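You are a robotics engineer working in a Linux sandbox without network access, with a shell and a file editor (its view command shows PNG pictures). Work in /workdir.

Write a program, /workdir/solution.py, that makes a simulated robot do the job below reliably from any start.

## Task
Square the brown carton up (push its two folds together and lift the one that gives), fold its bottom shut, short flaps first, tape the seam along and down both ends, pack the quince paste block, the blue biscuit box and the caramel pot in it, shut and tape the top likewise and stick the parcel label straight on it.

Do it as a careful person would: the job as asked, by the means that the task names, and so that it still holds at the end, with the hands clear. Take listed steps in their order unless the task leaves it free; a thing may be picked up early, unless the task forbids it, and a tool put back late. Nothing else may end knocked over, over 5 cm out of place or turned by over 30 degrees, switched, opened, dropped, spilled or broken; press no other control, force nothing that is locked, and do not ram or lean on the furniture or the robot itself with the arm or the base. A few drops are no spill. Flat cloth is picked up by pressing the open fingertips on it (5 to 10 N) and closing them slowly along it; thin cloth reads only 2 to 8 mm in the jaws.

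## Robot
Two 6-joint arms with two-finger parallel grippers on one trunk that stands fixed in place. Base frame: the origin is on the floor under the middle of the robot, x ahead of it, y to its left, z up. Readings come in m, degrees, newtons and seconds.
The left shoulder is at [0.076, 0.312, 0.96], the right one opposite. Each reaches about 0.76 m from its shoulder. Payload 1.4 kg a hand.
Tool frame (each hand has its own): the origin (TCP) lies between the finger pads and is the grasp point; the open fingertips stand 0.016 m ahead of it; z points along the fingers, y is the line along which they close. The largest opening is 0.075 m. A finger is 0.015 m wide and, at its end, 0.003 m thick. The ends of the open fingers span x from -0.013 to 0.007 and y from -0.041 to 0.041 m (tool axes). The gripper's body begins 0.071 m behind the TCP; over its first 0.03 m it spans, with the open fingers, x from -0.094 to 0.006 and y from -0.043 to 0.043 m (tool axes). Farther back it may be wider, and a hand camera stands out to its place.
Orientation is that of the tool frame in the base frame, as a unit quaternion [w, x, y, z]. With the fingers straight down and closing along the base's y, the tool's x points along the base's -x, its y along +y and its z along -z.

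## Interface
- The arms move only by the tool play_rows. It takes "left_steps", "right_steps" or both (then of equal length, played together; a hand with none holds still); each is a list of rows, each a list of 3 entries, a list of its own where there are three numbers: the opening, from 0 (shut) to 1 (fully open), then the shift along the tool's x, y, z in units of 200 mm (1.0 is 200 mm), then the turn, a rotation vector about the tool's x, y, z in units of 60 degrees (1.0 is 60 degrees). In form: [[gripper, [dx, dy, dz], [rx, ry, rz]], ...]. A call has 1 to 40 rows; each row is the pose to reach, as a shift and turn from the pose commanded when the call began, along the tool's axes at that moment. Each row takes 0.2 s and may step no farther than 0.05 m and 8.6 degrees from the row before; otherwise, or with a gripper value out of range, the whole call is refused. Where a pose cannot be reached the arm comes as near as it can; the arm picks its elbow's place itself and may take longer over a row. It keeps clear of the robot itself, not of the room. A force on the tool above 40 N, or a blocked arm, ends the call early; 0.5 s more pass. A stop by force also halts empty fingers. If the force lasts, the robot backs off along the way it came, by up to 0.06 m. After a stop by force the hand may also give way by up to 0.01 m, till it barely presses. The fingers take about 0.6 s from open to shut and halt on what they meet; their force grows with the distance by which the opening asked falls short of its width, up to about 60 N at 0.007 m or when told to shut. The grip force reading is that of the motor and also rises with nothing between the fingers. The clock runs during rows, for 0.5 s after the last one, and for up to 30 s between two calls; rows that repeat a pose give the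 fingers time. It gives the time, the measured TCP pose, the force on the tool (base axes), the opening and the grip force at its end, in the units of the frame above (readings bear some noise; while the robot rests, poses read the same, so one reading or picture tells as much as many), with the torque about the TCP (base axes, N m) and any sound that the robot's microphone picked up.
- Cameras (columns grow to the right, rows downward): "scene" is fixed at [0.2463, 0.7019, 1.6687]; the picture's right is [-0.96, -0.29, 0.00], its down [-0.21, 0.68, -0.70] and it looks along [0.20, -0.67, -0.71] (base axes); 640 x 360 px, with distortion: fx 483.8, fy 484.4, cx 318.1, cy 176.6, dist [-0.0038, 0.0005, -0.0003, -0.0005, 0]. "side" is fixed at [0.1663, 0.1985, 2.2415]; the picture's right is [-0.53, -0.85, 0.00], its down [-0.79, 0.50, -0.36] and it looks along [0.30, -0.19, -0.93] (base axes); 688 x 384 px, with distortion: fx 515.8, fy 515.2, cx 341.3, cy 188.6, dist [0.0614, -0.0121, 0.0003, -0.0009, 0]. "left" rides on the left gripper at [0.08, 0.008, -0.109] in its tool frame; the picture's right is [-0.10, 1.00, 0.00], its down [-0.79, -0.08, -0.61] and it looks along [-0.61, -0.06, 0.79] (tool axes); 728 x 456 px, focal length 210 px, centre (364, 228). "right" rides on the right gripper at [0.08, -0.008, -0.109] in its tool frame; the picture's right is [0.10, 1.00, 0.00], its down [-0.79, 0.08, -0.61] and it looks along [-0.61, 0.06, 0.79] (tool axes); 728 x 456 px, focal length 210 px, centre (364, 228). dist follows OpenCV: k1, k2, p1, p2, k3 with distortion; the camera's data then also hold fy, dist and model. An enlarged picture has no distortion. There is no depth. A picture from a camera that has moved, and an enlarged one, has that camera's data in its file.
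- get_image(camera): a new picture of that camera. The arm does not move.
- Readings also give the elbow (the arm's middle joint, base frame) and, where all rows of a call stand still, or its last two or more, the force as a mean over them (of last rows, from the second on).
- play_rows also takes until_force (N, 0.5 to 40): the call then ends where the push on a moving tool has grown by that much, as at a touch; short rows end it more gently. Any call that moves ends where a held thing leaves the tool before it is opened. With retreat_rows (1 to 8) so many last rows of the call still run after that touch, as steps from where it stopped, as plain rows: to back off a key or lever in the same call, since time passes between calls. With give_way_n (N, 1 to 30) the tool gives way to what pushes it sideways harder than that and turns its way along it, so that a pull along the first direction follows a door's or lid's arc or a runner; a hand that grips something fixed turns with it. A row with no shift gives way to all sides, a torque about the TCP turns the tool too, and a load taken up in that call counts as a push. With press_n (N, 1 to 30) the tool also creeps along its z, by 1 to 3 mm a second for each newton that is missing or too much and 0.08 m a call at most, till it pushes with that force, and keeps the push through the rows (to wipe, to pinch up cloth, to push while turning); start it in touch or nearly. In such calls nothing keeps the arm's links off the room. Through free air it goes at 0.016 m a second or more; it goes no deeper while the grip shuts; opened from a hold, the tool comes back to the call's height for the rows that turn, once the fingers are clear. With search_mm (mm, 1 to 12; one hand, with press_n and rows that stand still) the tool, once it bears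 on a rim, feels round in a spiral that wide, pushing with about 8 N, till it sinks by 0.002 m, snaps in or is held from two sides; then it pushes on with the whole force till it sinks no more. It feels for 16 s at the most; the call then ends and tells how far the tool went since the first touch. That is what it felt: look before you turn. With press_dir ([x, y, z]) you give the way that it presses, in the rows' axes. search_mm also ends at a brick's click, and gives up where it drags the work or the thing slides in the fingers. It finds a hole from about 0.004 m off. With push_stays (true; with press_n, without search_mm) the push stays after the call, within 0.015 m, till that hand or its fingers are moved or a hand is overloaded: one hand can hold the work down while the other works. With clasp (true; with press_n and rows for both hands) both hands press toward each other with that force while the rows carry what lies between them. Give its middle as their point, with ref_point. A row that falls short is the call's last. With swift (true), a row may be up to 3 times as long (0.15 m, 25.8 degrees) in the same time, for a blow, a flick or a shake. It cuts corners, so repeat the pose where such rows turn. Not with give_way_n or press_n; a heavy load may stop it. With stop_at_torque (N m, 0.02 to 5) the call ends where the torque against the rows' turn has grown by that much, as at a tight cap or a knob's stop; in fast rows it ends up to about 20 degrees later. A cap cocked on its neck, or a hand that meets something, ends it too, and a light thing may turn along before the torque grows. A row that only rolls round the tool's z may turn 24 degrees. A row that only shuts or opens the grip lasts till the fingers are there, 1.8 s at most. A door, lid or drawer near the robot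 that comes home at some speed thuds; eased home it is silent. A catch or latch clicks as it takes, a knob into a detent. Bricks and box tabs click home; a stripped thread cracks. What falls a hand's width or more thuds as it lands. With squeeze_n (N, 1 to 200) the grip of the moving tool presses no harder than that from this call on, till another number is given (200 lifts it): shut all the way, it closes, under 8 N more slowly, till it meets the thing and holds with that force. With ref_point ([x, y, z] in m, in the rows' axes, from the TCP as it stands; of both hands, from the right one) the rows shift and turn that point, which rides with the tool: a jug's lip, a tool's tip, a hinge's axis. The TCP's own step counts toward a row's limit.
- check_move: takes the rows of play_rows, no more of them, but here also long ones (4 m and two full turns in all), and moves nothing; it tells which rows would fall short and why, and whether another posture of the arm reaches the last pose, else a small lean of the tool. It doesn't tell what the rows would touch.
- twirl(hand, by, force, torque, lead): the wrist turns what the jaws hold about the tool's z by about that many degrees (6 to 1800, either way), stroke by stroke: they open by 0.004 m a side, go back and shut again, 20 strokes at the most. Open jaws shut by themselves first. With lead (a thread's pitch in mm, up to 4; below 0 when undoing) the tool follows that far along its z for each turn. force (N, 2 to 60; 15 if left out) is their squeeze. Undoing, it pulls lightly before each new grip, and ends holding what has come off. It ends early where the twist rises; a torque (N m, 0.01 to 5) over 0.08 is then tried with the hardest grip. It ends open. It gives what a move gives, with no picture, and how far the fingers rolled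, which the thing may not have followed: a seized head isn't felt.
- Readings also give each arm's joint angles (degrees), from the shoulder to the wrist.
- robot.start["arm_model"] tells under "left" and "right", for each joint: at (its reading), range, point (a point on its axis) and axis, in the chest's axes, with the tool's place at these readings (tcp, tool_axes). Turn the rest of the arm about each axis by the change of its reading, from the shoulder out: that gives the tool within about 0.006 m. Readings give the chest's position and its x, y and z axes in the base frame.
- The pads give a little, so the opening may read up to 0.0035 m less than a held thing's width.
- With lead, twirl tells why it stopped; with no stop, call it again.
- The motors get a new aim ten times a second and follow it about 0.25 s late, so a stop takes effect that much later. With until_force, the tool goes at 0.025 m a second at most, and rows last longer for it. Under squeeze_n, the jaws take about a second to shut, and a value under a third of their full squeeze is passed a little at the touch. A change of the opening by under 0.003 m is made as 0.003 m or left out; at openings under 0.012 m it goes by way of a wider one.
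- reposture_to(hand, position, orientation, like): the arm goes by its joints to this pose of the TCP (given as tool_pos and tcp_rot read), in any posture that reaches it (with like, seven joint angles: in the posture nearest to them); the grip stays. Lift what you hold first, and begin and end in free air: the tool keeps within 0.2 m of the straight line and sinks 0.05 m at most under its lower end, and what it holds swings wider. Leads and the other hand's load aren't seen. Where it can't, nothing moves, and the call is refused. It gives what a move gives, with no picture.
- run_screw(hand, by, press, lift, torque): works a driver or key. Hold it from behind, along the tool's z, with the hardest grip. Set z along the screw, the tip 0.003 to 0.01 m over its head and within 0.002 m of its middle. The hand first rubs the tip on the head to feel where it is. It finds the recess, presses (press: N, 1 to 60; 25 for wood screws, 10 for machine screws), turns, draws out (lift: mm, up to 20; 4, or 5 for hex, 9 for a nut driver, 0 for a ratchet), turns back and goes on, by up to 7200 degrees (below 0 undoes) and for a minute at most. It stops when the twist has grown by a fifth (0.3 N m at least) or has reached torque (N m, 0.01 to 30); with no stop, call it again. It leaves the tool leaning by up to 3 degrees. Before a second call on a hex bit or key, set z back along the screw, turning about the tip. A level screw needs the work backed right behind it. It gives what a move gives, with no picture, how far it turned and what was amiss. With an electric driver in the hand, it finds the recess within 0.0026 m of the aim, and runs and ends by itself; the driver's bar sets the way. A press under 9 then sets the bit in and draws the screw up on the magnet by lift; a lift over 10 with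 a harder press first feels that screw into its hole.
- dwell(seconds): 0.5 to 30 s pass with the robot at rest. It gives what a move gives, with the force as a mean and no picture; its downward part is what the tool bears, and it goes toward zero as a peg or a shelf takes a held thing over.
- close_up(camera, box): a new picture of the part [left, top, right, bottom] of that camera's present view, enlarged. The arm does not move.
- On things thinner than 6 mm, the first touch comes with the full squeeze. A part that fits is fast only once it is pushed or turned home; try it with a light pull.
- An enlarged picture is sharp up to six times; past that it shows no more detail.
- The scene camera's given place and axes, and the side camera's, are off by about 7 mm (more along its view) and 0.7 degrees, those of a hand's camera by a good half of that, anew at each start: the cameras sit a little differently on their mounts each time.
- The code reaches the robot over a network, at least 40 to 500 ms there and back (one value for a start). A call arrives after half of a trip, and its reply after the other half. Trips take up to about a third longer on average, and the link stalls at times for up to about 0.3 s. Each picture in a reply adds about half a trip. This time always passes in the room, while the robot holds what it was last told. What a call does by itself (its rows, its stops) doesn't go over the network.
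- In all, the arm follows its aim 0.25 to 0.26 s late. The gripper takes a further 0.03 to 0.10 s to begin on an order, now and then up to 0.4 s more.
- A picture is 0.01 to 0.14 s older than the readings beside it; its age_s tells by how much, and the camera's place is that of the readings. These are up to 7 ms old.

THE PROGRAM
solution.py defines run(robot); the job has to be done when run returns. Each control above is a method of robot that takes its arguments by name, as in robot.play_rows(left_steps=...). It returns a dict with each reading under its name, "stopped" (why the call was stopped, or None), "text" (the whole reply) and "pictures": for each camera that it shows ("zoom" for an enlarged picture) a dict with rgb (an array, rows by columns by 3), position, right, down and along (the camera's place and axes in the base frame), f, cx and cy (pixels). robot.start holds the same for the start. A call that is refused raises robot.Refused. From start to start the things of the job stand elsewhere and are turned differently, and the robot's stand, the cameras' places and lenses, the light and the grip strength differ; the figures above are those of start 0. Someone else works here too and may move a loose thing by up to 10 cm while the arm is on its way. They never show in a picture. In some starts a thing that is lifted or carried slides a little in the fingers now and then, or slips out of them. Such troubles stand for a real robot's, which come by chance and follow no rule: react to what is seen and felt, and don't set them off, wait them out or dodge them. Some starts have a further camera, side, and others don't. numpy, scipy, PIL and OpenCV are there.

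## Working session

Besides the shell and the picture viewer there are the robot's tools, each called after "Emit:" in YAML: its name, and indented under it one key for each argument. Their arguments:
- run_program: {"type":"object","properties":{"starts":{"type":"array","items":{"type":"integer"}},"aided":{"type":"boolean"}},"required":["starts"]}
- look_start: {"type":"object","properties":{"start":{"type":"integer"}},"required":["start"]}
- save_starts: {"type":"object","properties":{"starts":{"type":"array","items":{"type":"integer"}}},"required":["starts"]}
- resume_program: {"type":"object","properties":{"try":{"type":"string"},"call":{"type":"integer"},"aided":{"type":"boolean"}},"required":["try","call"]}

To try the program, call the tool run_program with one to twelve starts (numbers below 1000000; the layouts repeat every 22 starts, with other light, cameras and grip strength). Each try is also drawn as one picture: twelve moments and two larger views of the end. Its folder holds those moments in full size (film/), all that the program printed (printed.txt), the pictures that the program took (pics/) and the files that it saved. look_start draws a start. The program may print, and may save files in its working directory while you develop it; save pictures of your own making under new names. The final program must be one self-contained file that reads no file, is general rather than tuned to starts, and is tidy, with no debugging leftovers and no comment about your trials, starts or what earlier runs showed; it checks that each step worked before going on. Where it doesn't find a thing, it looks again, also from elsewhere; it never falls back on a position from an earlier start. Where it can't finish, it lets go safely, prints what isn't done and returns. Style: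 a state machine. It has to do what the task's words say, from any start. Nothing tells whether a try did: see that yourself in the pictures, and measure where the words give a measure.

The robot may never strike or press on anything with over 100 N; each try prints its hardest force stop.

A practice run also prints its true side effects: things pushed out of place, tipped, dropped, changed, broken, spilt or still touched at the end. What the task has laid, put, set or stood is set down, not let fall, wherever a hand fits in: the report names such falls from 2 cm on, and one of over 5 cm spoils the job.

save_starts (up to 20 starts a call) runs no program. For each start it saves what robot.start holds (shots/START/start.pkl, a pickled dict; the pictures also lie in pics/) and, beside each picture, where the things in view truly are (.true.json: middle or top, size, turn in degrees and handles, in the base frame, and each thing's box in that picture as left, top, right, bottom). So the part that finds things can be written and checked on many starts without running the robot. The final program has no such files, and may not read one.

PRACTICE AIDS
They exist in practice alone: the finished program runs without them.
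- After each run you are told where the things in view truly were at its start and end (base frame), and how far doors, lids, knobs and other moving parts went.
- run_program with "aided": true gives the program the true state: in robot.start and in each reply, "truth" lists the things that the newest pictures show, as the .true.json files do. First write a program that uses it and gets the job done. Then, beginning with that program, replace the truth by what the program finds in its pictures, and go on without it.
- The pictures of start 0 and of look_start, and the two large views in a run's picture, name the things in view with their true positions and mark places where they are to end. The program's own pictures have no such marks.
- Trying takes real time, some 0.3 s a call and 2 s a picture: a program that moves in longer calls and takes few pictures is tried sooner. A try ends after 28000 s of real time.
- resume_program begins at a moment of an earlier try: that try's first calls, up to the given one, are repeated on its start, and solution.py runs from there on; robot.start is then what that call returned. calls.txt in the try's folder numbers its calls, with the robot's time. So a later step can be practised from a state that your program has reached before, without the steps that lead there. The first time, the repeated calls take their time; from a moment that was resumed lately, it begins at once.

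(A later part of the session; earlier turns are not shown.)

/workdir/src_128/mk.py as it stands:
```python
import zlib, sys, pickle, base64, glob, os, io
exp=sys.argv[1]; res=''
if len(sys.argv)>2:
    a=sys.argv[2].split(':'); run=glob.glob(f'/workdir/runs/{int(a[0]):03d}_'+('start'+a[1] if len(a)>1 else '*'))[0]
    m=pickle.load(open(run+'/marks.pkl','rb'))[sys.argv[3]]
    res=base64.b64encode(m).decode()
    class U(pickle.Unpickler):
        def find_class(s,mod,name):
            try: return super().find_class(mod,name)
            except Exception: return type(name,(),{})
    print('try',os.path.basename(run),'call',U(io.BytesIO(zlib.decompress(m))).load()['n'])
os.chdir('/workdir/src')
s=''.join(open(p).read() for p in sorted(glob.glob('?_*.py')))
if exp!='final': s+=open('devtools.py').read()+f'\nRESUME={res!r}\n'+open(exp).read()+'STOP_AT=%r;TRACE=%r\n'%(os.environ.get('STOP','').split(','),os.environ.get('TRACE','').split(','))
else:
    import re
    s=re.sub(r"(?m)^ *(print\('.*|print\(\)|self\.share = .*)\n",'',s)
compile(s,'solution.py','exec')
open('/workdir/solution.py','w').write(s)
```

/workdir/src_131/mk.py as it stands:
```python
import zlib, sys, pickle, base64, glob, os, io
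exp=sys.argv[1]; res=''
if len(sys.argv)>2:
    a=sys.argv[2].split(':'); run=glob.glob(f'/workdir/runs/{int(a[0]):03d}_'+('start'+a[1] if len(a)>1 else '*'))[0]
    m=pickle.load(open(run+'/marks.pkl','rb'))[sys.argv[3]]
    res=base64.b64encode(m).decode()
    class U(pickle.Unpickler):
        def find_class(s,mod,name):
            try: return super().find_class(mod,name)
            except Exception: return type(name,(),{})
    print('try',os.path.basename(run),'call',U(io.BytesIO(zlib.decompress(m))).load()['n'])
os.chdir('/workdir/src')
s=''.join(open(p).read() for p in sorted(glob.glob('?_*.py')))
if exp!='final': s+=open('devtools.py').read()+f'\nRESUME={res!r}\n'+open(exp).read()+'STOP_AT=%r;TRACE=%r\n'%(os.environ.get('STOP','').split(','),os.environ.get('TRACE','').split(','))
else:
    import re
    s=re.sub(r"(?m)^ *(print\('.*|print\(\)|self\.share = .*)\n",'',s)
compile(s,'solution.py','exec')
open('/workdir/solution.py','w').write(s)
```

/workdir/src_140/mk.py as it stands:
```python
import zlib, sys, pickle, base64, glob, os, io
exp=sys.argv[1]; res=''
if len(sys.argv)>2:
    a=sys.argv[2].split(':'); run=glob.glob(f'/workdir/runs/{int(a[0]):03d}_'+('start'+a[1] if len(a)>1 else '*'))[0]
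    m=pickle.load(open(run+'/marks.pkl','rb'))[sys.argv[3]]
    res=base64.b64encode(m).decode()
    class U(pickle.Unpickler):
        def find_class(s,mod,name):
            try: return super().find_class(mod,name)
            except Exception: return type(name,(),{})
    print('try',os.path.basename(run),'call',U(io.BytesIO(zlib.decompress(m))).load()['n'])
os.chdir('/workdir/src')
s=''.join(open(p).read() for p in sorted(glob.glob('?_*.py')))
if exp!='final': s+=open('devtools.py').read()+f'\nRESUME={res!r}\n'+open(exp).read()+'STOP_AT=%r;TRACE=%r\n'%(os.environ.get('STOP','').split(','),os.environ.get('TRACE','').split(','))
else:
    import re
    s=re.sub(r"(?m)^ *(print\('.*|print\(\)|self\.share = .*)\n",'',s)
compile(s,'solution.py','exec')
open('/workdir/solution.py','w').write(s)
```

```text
truly, parts that move: brown carton back bottom flap turns from 90 (shut) to 0 (open) degrees: 0 at the start, -12.1 to 90.4 on the way, 90 at the end; brown carton right bottom flap turns from 90 (shut) to 0 (open) degrees: -0 at the start, -0 to 117.4 on the way, 89.7 at the end; brown carton front bottom flap turns from 90 (shut) to 0 (open) degrees: 0 at the start, 0 to 90.4 on the way, 90 at the end; brown carton back wall turns from 90 (shut) to 0 (open) degrees: 178 at the start, 45 to 178 on the way, 90.8 at the end; brown carton left bottom flap turns from 90 (shut) to 0 (open) degrees: 0 at the start, 0 to 117.8 on the way, 89.7 at the end; brown carton right wall turns from 90 (shut) to 0 (open) degrees: 2 at the start, 2 to 135 on the way, 89.2 at the end; brown carton left wall turns from 90 (shut) to 0 (open) degrees: 2 at the start, 2 to 135 on the way, 89.2 at the end; brown carton back top flap turns from 90 (shut) to 0 (open) degrees: 0 at the start, -15.5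 to 90.4 on the way, 90.2 at the end
!308[stopped in row 9 (left hand): the held thing left the tool; ] !349[the biscuit box on its side is not in the jaws] !391[the biscuit box on its side is not in the jaws] !434[the biscuit box on its side is not in the jaws] !475[the biscuit box on its side is not in the jaws] 31 8

start 170: the program ran to its end; ended at 1213 s after 583 calls; force stops 0; side effects: none; picture: runs/140_start170/film.png
truly, at the start (base frame, m): brown carton middle [0.548, -0.193, 0.742], turned -99.0 degrees; quince paste block middle [0.43, 0.005, 0.758], turned -6.0 degrees; brown carton inside top [0.504, -0.186, 0.813], turned -99.0 degrees; blue biscuit box middle [0.61, 0.052, 0.761], turned -167.0 degrees; caramel pot middle [0.384, 0.144, 0.764], turned 163.0 degrees; parcel label middle [0.715, 0.01, 0.815], turned -90.0 degrees; brown carton front bottom flap middle [0.463, -0.18, 0.742], turned to 0.0 degrees (shut 90.0, open 0.0); brown carton left bottom flap middle [0.472, -0.146, 0.748], turned to 0.0 degrees (shut 90.0, open 0.0); brown carton back bottom flap middle [0.442, -0.318, 0.751], turned to 0.0 degrees (shut 90.0, open 0.0); brown carton right bottom flap middle [0.441, -0.353, 0.744], turned to -0.0 degrees (shut 90.0, open 0.0); brown carton left wall middle [0.553, -0.158, 0.748], turned to 2.0 degrees (shut 90.0, open 0.0); brown carton back wall middle [0.527, -0.331, 0.751], turned to 178.0 degrees (shut 90.0, open 0.0); brown carton right wall middle [0.522, -0.366, 0.744], turned to 2.0 degrees (shut 90.0, open 0.0); brown carton left top flap middle [0.635, -0.17, 0.748], turned to 0.0 degrees (shut 90.0, open 0.0); brown carton front top flap middle [0.633, -0.205, 0.742], turned to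 0.0 degrees (shut 90.0, open 0.0); brown carton back top flap middle [0.613, -0.344, 0.751], turned to 0.0 degrees (shut 90.0, open 0.0)
truly, at the end (base frame, m): brown carton middle [0.515, -0.102, 0.792], turned -9.0 degrees; quince paste block middle [0.521, -0.174, 0.806], turned 172.0 degrees; parcel label middle [0.51, -0.146, 0.845], turned -99.0 degrees; brown carton left top flap middle [0.434, -0.162, 0.839], turned to 89.9 degrees (shut 90.0, open 0.0); brown carton back top flap middle [0.5, -0.209, 0.843], turned to 90.2 degrees (shut 90.0, open 0.0); brown carton left wall middle [0.399, -0.157, 0.792], turned to 89.4 degrees (shut 90.0, open 0.0); brown carton back wall middle [0.494, -0.245, 0.792], turned to 90.6 degrees (shut 90.0, open 0.0); brown carton front top flap middle [0.509, -0.138, 0.843], turned to 90.2 degrees (shut 90.0, open 0.0); brown carton right top flap middle [0.575, -0.185, 0.839], turned to 89.9 degrees (shut 90.0, open 0.0); brown carton right wall middle [0.61, -0.19, 0.792], turned to 89.4 degrees (shut 90.0, open 0.0)
truly, parts that move: brown carton front bottom flap turns from 90 (shut) to 0 (open) degrees: 0 at the start, -0.4 to 90.4 on the way, 90 at the end; brown carton left bottom flap turns from 90 (shut) to 0 (open) degrees: 0 at the start, 0 to 117.8 on the way, 89.7 at the end; brown carton back bottom flap turns from 90 (shut) to 0 (open) degrees: 0 at the start, -12 to 90.4 on the way, 90 at the end; brown carton right bottom flap turns from 90 (shut) to 0 (open) degrees: -0 at the start, -0 to 117.2 on the way, 89.7 at the end; brown carton left wall turns from 90 (shut) to 0 (open) degrees: 2 at the start, 2 to 135 on the way, 89.4 at the end; brown carton back wall turns from 90 (shut) to 0 (open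) degrees: 178 at the start, 45 to 178 on the way, 90.6 at the end; brown carton right wall turns from 90 (shut) to 0 (open) degrees: 2 at the start, 2 to 135 on the way, 89.4 at the end; brown carton left top flap turns from 90 (shut) to 0 (open) degrees: 0 at the start, -78 to 117.5 on the way, 89.9 at the end
smooth run 20 8

start 171: the program ran to its end; ended at 968 s after 600 calls; force stops 0; side effects: none; picture: runs/140_start171/film.png
truly, at the start (base frame, m): brown carton middle [0.452, -0.148, 0.742], turned -76.0 degrees; quince paste block middle [0.464, 0.109, 0.758], turned -156.0 degrees; brown carton inside top [0.409, -0.16, 0.813], turned -76.0 degrees; blue biscuit box middle [0.675, 0.213, 0.761], turned -93.0 degrees; caramel pot middle [0.479, 0.22, 0.764], turned 71.0 degrees; parcel label middle [0.67, 0.068, 0.815], turned -93.0 degrees; brown carton left bottom flap middle [0.364, -0.135, 0.748], turned to 0.0 degrees (shut 90.0, open 0.0); brown carton front bottom flap middle [0.369, -0.17, 0.742], turned to 0.0 degrees (shut 90.0, open 0.0); brown carton left wall middle [0.444, -0.114, 0.748], turned to 2.0 degrees (shut 90.0, open 0.0); brown carton back bottom flap middle [0.403, -0.305, 0.751], turned to 0.0 degrees (shut 90.0, open 0.0); brown carton back wall middle [0.487, -0.284, 0.751], turned to 178.0 degrees (shut 90.0, open 0.0); brown carton left top flap middle [0.523, -0.094, 0.748], turned to 0.0 degrees (shut 90.0, open 0.0); brown carton front top flap middle [0.536, -0.127, 0.742], turned to 0.0 degrees (shut 90.0, open 0.0); brown carton right wall middle [0.496, -0.318, 0.744], turned to 2.0 degrees (shut 90.0, open 0.0); brown carton back top flap middle [0.571, -0.263, 0.751], turned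 to 0.0 degrees (shut 90.0, open 0.0)
truly, at the end (base frame, m): brown carton middle [0.498, -0.101, 0.792], turned -10.0 degrees; quince paste block middle [0.507, -0.178, 0.806], turned -10.0 degrees; brown carton inside top [0.486, -0.171, 0.748], turned -10.0 degrees; blue biscuit box middle [0.511, -0.176, 0.767], turned -10.0 degrees; caramel pot middle [0.425, -0.163, 0.771], turned 75.0 degrees; parcel label middle [0.492, -0.146, 0.846], turned -100.0 degrees; brown carton left top flap middle [0.417, -0.159, 0.839], turned to 89.9 degrees (shut 90.0, open 0.0); brown carton back top flap middle [0.481, -0.207, 0.843], turned to 90.2 degrees (shut 90.0, open 0.0); brown carton back wall middle [0.475, -0.242, 0.792], turned to 90.5 degrees (shut 90.0, open 0.0); brown carton left wall middle [0.381, -0.154, 0.792], turned to 89.5 degrees (shut 90.0, open 0.0); brown carton front top flap middle [0.492, -0.136, 0.843], turned to 90.2 degrees (shut 90.0, open 0.0); brown carton right top flap middle [0.557, -0.184, 0.839], turned to 89.9 degrees (shut 90.0, open 0.0); brown carton left bottom flap middle [0.417, -0.159, 0.745], turned to 89.7 degrees (shut 90.0, open 0.0); brown carton back bottom flap middle [0.481, -0.207, 0.742], turned to 90.0 degrees (shut 90.0, open 0.0); brown carton right wall middle [0.592, -0.19, 0.792], turned to 89.5 degrees (shut 90.0, open 0.0); brown carton front bottom flap middle [0.492, -0.136, 0.742], turned to 90.0 degrees (shut 90.0, open 0.0)
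truly, parts that move: brown carton left bottom flap turns from 90 (shut) to 0 (open) degrees: 0 at the start, -0.1 to 117.6 on the way, 89.7 at the end; brown carton front bottom flap turns from 90 (shut) to 0 (open) degrees: 0 at the start, -0.8 to 90.4 on the way, 90 at the end; brown carton left wall turns from 90 (shut) to 0 (open) degrees: 2 at the start, 2 to 135 on the way, 89.5 at the end; brown carton back bottom flap turns from 90 (shut) to 0 (open) degrees: 0 at the start, -12 to 90.4 on the way, 90 at the end; brown carton back wall turns from 90 (shut) to 0 (open) degrees: 178 at the start, 45 to 178 on the way, 90.5 at the end; brown carton left top flap turns from 90 (shut) to 0 (open) degrees: 0 at the start, -77.9 to 117.6 on the way, 89.9 at the end; brown carton front top flap turns from 90 (shut) to 0 (open) degrees: 0 at the start, -16.8 to 90.4 on the way, 90.2 at the end; brown carton right wall turns from 90 (shut) to 0 (open) degrees: 2 at the start, 2 to 135 on the way, 89.5 at the end
smooth run 23 8

start 172: the program ran to its end; ended at 914 s after 555 calls; force stops 0; side effects: none; picture: runs/140_start172/film.png
truly, at the start (base frame, m): brown carton middle [0.5, -0.276, 0.742], turned -76.0 degrees; quince paste block middle [0.38, -0.03, 0.758], turned 18.0 degrees; brown carton inside top [0.457, -0.287, 0.813], turned -76.0 degrees; blue biscuit box middle [0.501, -0.059, 0.761], turned -91.0 degrees; caramel pot middle [0.558, 0.065, 0.764], turned -84.0 degrees; parcel label middle [0.665, -0.085, 0.815], turned -72.0 degrees; brown carton left bottom flap middle [0.411, -0.263, 0.748], turned to 0.0 degrees (shut 90.0, open 0.0); brown carton front bottom flap middle [0.416, -0.298, 0.742], turned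 to 0.0 degrees (shut 90.0, open 0.0); brown carton left wall middle [0.491, -0.242, 0.748], turned to 2.0 degrees (shut 90.0, open 0.0); brown carton back bottom flap middle [0.451, -0.433, 0.751], turned to 0.0 degrees (shut 90.0, open 0.0); brown carton right bottom flap middle [0.463, -0.466, 0.744], turned to -0.0 degrees (shut 90.0, open 0.0); brown carton back wall middle [0.534, -0.412, 0.751], turned to 178.0 degrees (shut 90.0, open 0.0); brown carton left top flap middle [0.571, -0.222, 0.748], turned to 0.0 degrees (shut 90.0, open 0.0); brown carton front top flap middle [0.583, -0.255, 0.742], turned to 0.0 degrees (shut 90.0, open 0.0); brown carton right wall middle [0.543, -0.446, 0.744], turned to 2.0 degrees (shut 90.0, open 0.0); brown carton back top flap middle [0.618, -0.39, 0.751], turned to 0.0 degrees (shut 90.0, open 0.0)
truly, at the end (base frame, m): brown carton middle [0.505, -0.141, 0.792], turned -14.0 degrees; quince paste block middle [0.51, -0.216, 0.806], turned 166.0 degrees; brown carton inside top [0.488, -0.211, 0.748], turned -14.0 degrees; blue biscuit box middle [0.528, -0.222, 0.768], turned 166.0 degrees; caramel pot middle [0.418, -0.197, 0.771], turned -157.0 degrees; parcel label middle [0.5, -0.184, 0.846], turned -103.0 degrees; brown carton left top flap middle [0.419, -0.194, 0.839], turned to 89.9 degrees (shut 90.0, open 0.0); brown carton back top flap middle [0.48, -0.246, 0.843], turned to 90.2 degrees (shut 90.0, open 0.0); brown carton left wall middle [0.385, -0.186, 0.792], turned to 89.8 degrees (shut 90.0, open 0.0); brown carton back wall middle [0.471, -0.281, 0.792], turned to 90.2 degrees (shut 90.0, open 0.0); brown carton front top flap middle [0.497, -0.176, 0.843], turned to 90.2 degrees (shut 90.0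, open 0.0); brown carton right top flap middle [0.557, -0.228, 0.839], turned to 89.9 degrees (shut 90.0, open 0.0); brown carton left bottom flap middle [0.419, -0.194, 0.745], turned to 89.7 degrees (shut 90.0, open 0.0); brown carton back bottom flap middle [0.48, -0.246, 0.742], turned to 90.0 degrees (shut 90.0, open 0.0); brown carton right wall middle [0.592, -0.237, 0.792], turned to 89.8 degrees (shut 90.0, open 0.0); brown carton front bottom flap middle [0.497, -0.176, 0.742], turned to 90.0 degrees (shut 90.0, open 0.0)
truly, parts that move: brown carton left bottom flap turns from 90 (shut) to 0 (open) degrees: 0 at the start, 0 to 117.7 on the way, 89.7 at the end; brown carton front bottom flap turns from 90 (shut) to 0 (open) degrees: 0 at the start, -0.4 to 90.4 on the way, 90 at the end; brown carton left wall turns from 90 (shut) to 0 (open) degrees: 2 at the start, 2 to 135 on the way, 89.8 at the end; brown carton back bottom flap turns from 90 (shut) to 0 (open) degrees: 0 at the start, -11.8 to 90.4 on the way, 90 at the end; brown carton right bottom flap turns from 90 (shut) to 0 (open) degrees: -0 at the start, -0 to 117.9 on the way, 89.7 at the end; brown carton back wall turns from 90 (shut) to 0 (open) degrees: 178 at the start, 45 to 178 on the way, 90.2 at the end; brown carton left top flap turns from 90 (shut) to 0 (open) degrees: 0 at the start, -72.8 to 117.9 on the way, 89.9 at the end; brown carton front top flap turns from 90 (shut) to 0 (open) degrees: 0 at the start, -17.9 to 90.4 on the way, 90.2 at the end
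smooth run 21 8

start 173: the program ran to its end; ended at 945 s after 509 calls; force stops 0; side effects: none; picture: runs/140_start173/film.png
truly, at the start (base frame, m): brown carton middle [0.425, -0.08, 0.742], turned -90.0 degrees; quince paste block middle [0.511, 0.296, 0.758], turned -148.0 degrees; brown carton inside top [0.38, -0.08, 0.813], turned -90.0 degrees; blue biscuit box middle [0.32, 0.164, 0.761], turned 138.0 degrees; caramel pot middle [0.375, 0.326, 0.764], turned -109.0 degrees; parcel label middle [0.615, 0.11, 0.815], turned -90.0 degrees; brown carton front bottom flap middle [0.339, -0.08, 0.742], turned to 0.0 degrees (shut 90.0, open 0.0); brown carton left bottom flap middle [0.343, -0.045, 0.748], turned to 0.0 degrees (shut 90.0, open 0.0); brown carton back bottom flap middle [0.339, -0.22, 0.751], turned to 0.0 degrees (shut 90.0, open 0.0); brown carton left wall middle [0.425, -0.045, 0.748], turned to 2.0 degrees (shut 90.0, open 0.0); brown carton right bottom flap middle [0.343, -0.255, 0.744], turned to -0.0 degrees (shut 90.0, open 0.0); brown carton back wall middle [0.425, -0.22, 0.751], turned to 178.0 degrees (shut 90.0, open 0.0); brown carton right wall middle [0.425, -0.255, 0.744], turned to 2.0 degrees (shut 90.0, open 0.0); brown carton left top flap middle [0.507, -0.045, 0.748], turned to 0.0 degrees (shut 90.0, open 0.0); brown carton front top flap middle [0.511, -0.08, 0.742], turned to 0.0 degrees (shut 90.0, open 0.0); brown carton back top flap middle [0.511, -0.22, 0.751], turned to 0.0 degrees (shut 90.0, open 0.0)
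truly, at the end (base frame, m): brown carton middle [0.486, -0.122, 0.792], turned -10.0 degrees; quince paste block middle [0.494, -0.196, 0.806], turned -11.0 degrees; brown carton inside top [0.473, -0.193, 0.748], turned -10.0 degrees; blue biscuit box middle [0.499, -0.201, 0.767], turned -10.0 degrees; caramel pot middle [0.401, -0.182, 0.771], turned 89.0 degrees; parcel label middle [0.479, -0.167, 0.845], turned -100.0 degrees; brown carton left top flap middle [0.403, -0.18, 0.839], turned to 89.9 degrees (shut 90.0, open 0.0); brown carton back top flap middle [0.467, -0.229, 0.843], turned to 90.2 degrees (shut 90.0, open 0.0); brown carton back wall middle [0.461, -0.264, 0.792], turned to 90.7 degrees (shut 90.0, open 0.0); brown carton left wall middle [0.368, -0.174, 0.792], turned to 89.3 degrees (shut 90.0, open 0.0); brown carton front top flap middle [0.479, -0.157, 0.843], turned to 90.2 degrees (shut 90.0, open 0.0); brown carton right top flap middle [0.543, -0.206, 0.839], turned to 89.9 degrees (shut 90.0, open 0.0); red tape gun middle [0.462, -0.471, 0.769], turned 8.0 degrees; brown carton left bottom flap middle [0.403, -0.18, 0.745], turned to 89.7 degrees (shut 90.0, open 0.0); brown carton back bottom flap middle [0.467, -0.229, 0.742], turned to 90.0 degrees (shut 90.0, open 0.0); brown carton right wall middle [0.578, -0.213, 0.792], turned to 89.3 degrees (shut 90.0, open 0.0)
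truly, parts that move: brown carton front bottom flap turns from 90 (shut) to 0 (open) degrees: 0 at the start, -0.1 to 90.4 on the way, 90 at the end; brown carton left bottom flap turns from 90 (shut) to 0 (open) degrees: 0 at the start, 0 to 117.9 on the way, 89.7 at the end; brown carton back bottom flap turns from 90 (shut) to 0 (open) degrees: 0 at the start, -12.5 to 90.4 on the way, 90 at the end; brown carton left wall turns from 90 (shut) to 0 (open) degrees: 2 at the start, 2 to 135 on the way, 89.3 at the end; brown carton right bottom flap turns from 90 (shut) to 0 (open) degrees: -0 at the start, -0 to 117.6 on the way, 89.7 at the end; brown carton back wall turns from 90 (shut) to 0 (open) degrees: 178 at the start, 45 to 178 on the way, 90.7 at the end; brown carton right wall turns from 90 (shut) to 0 (open) degrees: 2 at the start, 2 to 135 on the way, 89.3 at the end; brown carton left top flap turns from 90 (shut) to 0 (open) degrees: 0 at the start, -76.5 to 118 on the way, 89.9 at the end
smooth run 20 8

start 174: the program ran to its end; ended at 1026 s after 519 calls; force stops 0; side effects: none; picture: runs/140_start174/film.png
truly, at the start (base frame, m): brown carton middle [0.493, -0.135, 0.742], turned -85.0 degrees; quince paste block middle [0.351, 0.084, 0.758], turned -114.0 degrees; brown carton inside top [0.448, -0.139, 0.813], turned -85.0 degrees; blue biscuit box middle [0.494, 0.097, 0.761], turned 32.0 degrees; caramel pot middle [0.385, 0.242, 0.764], turned -4.0 degrees; parcel label middle [0.63, 0.049, 0.815], turned -114.0 degrees; brown carton left bottom flap middle [0.407, -0.108, 0.748], turned to 0.0 degrees (shut 90.0, open 0.0); brown carton front bottom flap middle [0.407, -0.143, 0.742], turned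 to 0.0 degrees (shut 90.0, open 0.0); brown carton left wall middle [0.489, -0.1, 0.748], turned to 2.0 degrees (shut 90.0, open 0.0); brown carton back bottom flap middle [0.42, -0.282, 0.751], turned to 0.0 degrees (shut 90.0, open 0.0); brown carton right bottom flap middle [0.427, -0.317, 0.744], turned to -0.0 degrees (shut 90.0, open 0.0); brown carton back wall middle [0.506, -0.274, 0.751], turned to 178.0 degrees (shut 90.0, open 0.0); brown carton left top flap middle [0.571, -0.092, 0.748], turned to 0.0 degrees (shut 90.0, open 0.0); brown carton right wall middle [0.509, -0.309, 0.744], turned to 2.0 degrees (shut 90.0, open 0.0); brown carton front top flap middle [0.579, -0.127, 0.742], turned to 0.0 degrees (shut 90.0, open 0.0); brown carton back top flap middle [0.592, -0.266, 0.751], turned to 0.0 degrees (shut 90.0, open 0.0)
truly, at the end (base frame, m): brown carton middle [0.507, -0.1, 0.792], turned -9.0 degrees; quince paste block middle [0.517, -0.175, 0.806], turned 171.0 degrees; brown carton inside top [0.496, -0.171, 0.748], turned -9.0 degrees; blue biscuit box middle [0.524, -0.175, 0.768], turned 171.0 degrees; caramel pot middle [0.432, -0.164, 0.771], turned -103.0 degrees; parcel label middle [0.502, -0.145, 0.845], turned -98.0 degrees; brown carton left top flap middle [0.426, -0.16, 0.839], turned to 89.9 degrees (shut 90.0, open 0.0); brown carton back top flap middle [0.492, -0.207, 0.843], turned to 90.2 degrees (shut 90.0, open 0.0); brown carton back wall middle [0.486, -0.242, 0.792], turned to 90.7 degrees (shut 90.0, open 0.0); brown carton left wall middle [0.391, -0.154, 0.792], turned to 89.4 degrees (shut 90.0, open 0.0); brown carton front top flap middle [0.501, -0.135, 0.843], turned to 90.2 degrees (shut 90.0,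 open 0.0); brown carton right top flap middle [0.567, -0.182, 0.839], turned to 89.9 degrees (shut 90.0, open 0.0); red tape gun middle [0.456, -0.515, 0.769], turned 5.0 degrees; brown carton left bottom flap middle [0.426, -0.16, 0.745], turned to 89.7 degrees (shut 90.0, open 0.0); brown carton back bottom flap middle [0.492, -0.207, 0.742], turned to 90.0 degrees (shut 90.0, open 0.0); brown carton right wall middle [0.602, -0.188, 0.792], turned to 89.4 degrees (shut 90.0, open 0.0)
truly, parts that move: brown carton left bottom flap turns from 90 (shut) to 0 (open) degrees: 0 at the start, 0 to 117.2 on the way, 89.7 at the end; brown carton front bottom flap turns from 90 (shut) to 0 (open) degrees: 0 at the start, 0 to 90.4 on the way, 90 at the end; brown carton left wall turns from 90 (shut) to 0 (open) degrees: 2 at the start, 2 to 135 on the way, 89.4 at the end; brown carton back bottom flap turns from 90 (shut) to 0 (open) degrees: 0 at the start, -12.8 to 90.4 on the way, 90 at the end; brown carton right bottom flap turns from 90 (shut) to 0 (open) degrees: -0 at the start, -0 to 116.5 on the way, 89.7 at the end; brown carton back wall turns from 90 (shut) to 0 (open) degrees: 178 at the start, 45 to 178 on the way, 90.7 at the end; brown carton left top flap turns from 90 (shut) to 0 (open) degrees: 0 at the start, -73.9 to 117.3 on the way, 89.9 at the end; brown carton right wall turns from 90 (shut) to 0 (open) degrees: 2 at the start, 2 to 135 on the way, 89.4 at the end
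smooth run 20 8

start 175: the program ran to its end; ended at 947 s after 543 calls; force stops 0; side effects: none; picture: runs/140_start175/film.png
truly, at the start (base frame, m): brown carton middle [0.455, -0.134, 0.742], turned -63.0 degrees; quince paste block middle [0.389, 0.071, 0.758], turned 145.0 degrees; brown carton inside top [0.415, -0.154, 0.813], turned -63.0 degrees; blue biscuit box middle [0.535, 0.156, 0.761], turned 152.0 degrees; caramel pot middle [0.389, 0.191, 0.764], turned -143.0 degrees; parcel label middle [0.668, 0.186, 0.815], turned -100.0 degrees; brown carton left bottom flap middle [0.366, -0.14, 0.748], turned to 0.0 degrees (shut 90.0, open 0.0); brown carton front bottom flap middle [0.378, -0.173, 0.742], turned to 0.0 degrees (shut 90.0, open 0.0); brown carton left wall middle [0.439, -0.103, 0.748], turned to 2.0 degrees (shut 90.0, open 0.0); brown carton back bottom flap middle [0.441, -0.298, 0.751], turned to 0.0 degrees (shut 90.0, open 0.0); brown carton left top flap middle [0.513, -0.065, 0.748], turned to 0.0 degrees (shut 90.0, open 0.0); brown carton back wall middle [0.518, -0.259, 0.751], turned to 178.0 degrees (shut 90.0, open 0.0); brown carton front top flap middle [0.532, -0.095, 0.742], turned to 0.0 degrees (shut 90.0, open 0.0); brown carton back top flap middle [0.595, -0.22, 0.751], turned to 0.0 degrees (shut 90.0, open 0.0)
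truly, at the end (base frame, m): brown carton middle [0.495, -0.106, 0.792], turned -9.0 degrees; quince paste block middle [0.505, -0.181, 0.806], turned -10.0 degrees; brown carton inside top [0.483, -0.177, 0.748], turned -9.0 degrees; blue biscuit box middle [0.514, -0.182, 0.768], turned -9.0 degrees; caramel pot middle [0.424, -0.171, 0.771], turned -137.0 degrees; parcel label middle [0.488, -0.151, 0.846], turned -99.0 degrees; brown carton left top flap middle [0.413, -0.165, 0.839], turned to 89.9 degrees (shut 90.0, open 0.0); brown carton back top flap middle [0.478, -0.213, 0.843], turned to 90.2 degrees (shut 90.0, open 0.0); brown carton back wall middle [0.472, -0.248, 0.792], turned to 90.4 degrees (shut 90.0, open 0.0); brown carton left wall middle [0.378, -0.16, 0.792], turned to 89.6 degrees (shut 90.0, open 0.0); brown carton front top flap middle [0.489, -0.141, 0.843], turned to 90.3 degrees (shut 90.0, open 0.0); brown carton right top flap middle [0.554, -0.188, 0.839], turned to 89.9 degrees (shut 90.0, open 0.0); brown carton left bottom flap middle [0.413, -0.165, 0.745], turned to 89.7 degrees (shut 90.0, open 0.0); brown carton back bottom flap middle [0.478, -0.213, 0.742], turned to 90.0 degrees (shut 90.0, open 0.0); brown carton right wall middle [0.589, -0.194, 0.792], turned to 89.6 degrees (shut 90.0, open 0.0); brown carton front bottom flap middle [0.489, -0.141, 0.742], turned to 90.0 degrees (shut 90.0, open 0.0)
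truly, parts that move: brown carton left bottom flap turns from 90 (shut) to 0 (open) degrees: 0 at the start, 0 to 117 on the way, 89.7 at the end; brown carton front bottom flap turns from 90 (shut) to 0 (open) degrees: 0 at the start, -1.9 to 90.4 on the way, 90 at the end; brown carton left wall turns from 90 (shut) to 0 (open) degrees: 2 at the start, 2 to 135 on the way, 89.6 at the end; brown carton back bottom flap turns from 90 (shut) to 0 (open) degrees: 0 at the start, -11.6 to 90.4 on the way, 90 at the end; brown carton left top flap turns from 90 (shut) to 0 (open) degrees: 0 at the start, -74.1 to 117.8 on the way, 89.9 at the end; brown carton back wall turns from 90 (shut) to 0 (open) degrees: 178 at the start, 45 to 178 on the way, 90.4 at the end; brown carton front top flap turns from 90 (shut) to 0 (open) degrees: 0 at the start, -20 to 90.4 on the way, 90.3 at the end; brown carton back top flap turns from 90 (shut) to 0 (open) degrees: 0 at the start, -15.8 to 90.4 on the way, 90.2 at the end
smooth run 20 8
```

```bash
cd /workdir/src; python3 mk.py final; python3 lint.py; diff /workdir/solution.py /workdir/solution_140.py && echo same; wc -l *.py; grep -n "MARK\|slip\|side" /workdir/runs/140_start182/log.txt | tail -70
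```

```text
unused globals []
attrs only stored []
lines 2649 longest 178 over140 24 triple 0
never loaded []
same
   230 a_geometry.py
   232 b_rig.py
   165 c_models.py
   188 d_vision.py
   174 devtools.py
    89 e_survey.py
     4 ed.py
    10 ends.py
   150 f_scene.py
    44 fake.py
   341 g_goods.py
   184 h_square.py
   191 i_flaps.py
   242 j_tape.py
   193 j_z_gun.py
   156 k_pack.py
   109 l_label.py
    25 lint.py
    19 mk.py
    98 off.py
    22 plan.py
    11 v.py
    18 x1.py
   118 x10.py
    22 x2.py
     7 x3.py
    25 x4.py
    56 x5.py
    14 x6.py
    23 x7.py
    99 x8.py
    19 x9.py
   208 z_job.py
  3486 total
2:MARK clear37 t40
9:MARK drag73 t93
12:MARK square83 t112
20:MARK stand103 t170
23:MARK first_flaps118 t194
27:MARK second_flap141 t243
31:MARK tape165 t292
43:MARK turn237 t411
46:MARK place254 t446
49:MARK flare267 t465
52:MARK pack279 t481
58:MARK pack299 t508
64:MARK recover318 t540
68:recover: the biscuit box on its side is not in the jaws
69:MARK recover359 t582
73:recover: the biscuit box on its side is not in the jaws
74:MARK recover401 t624
78:recover: the biscuit box on its side is not in the jaws
79:MARK recover444 t668
83:recover: the biscuit box on its side is not in the jaws
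84:MARK recover485 t709
88:MARK pack501 t715
94:MARK pack522 t750
100:MARK spread544 t785
104:MARK first_flaps556 t802
109:MARK second_flap579 t851
114:MARK tape605 t905
128:MARK label680 t1029
134:MARK smooth710 t1077
```

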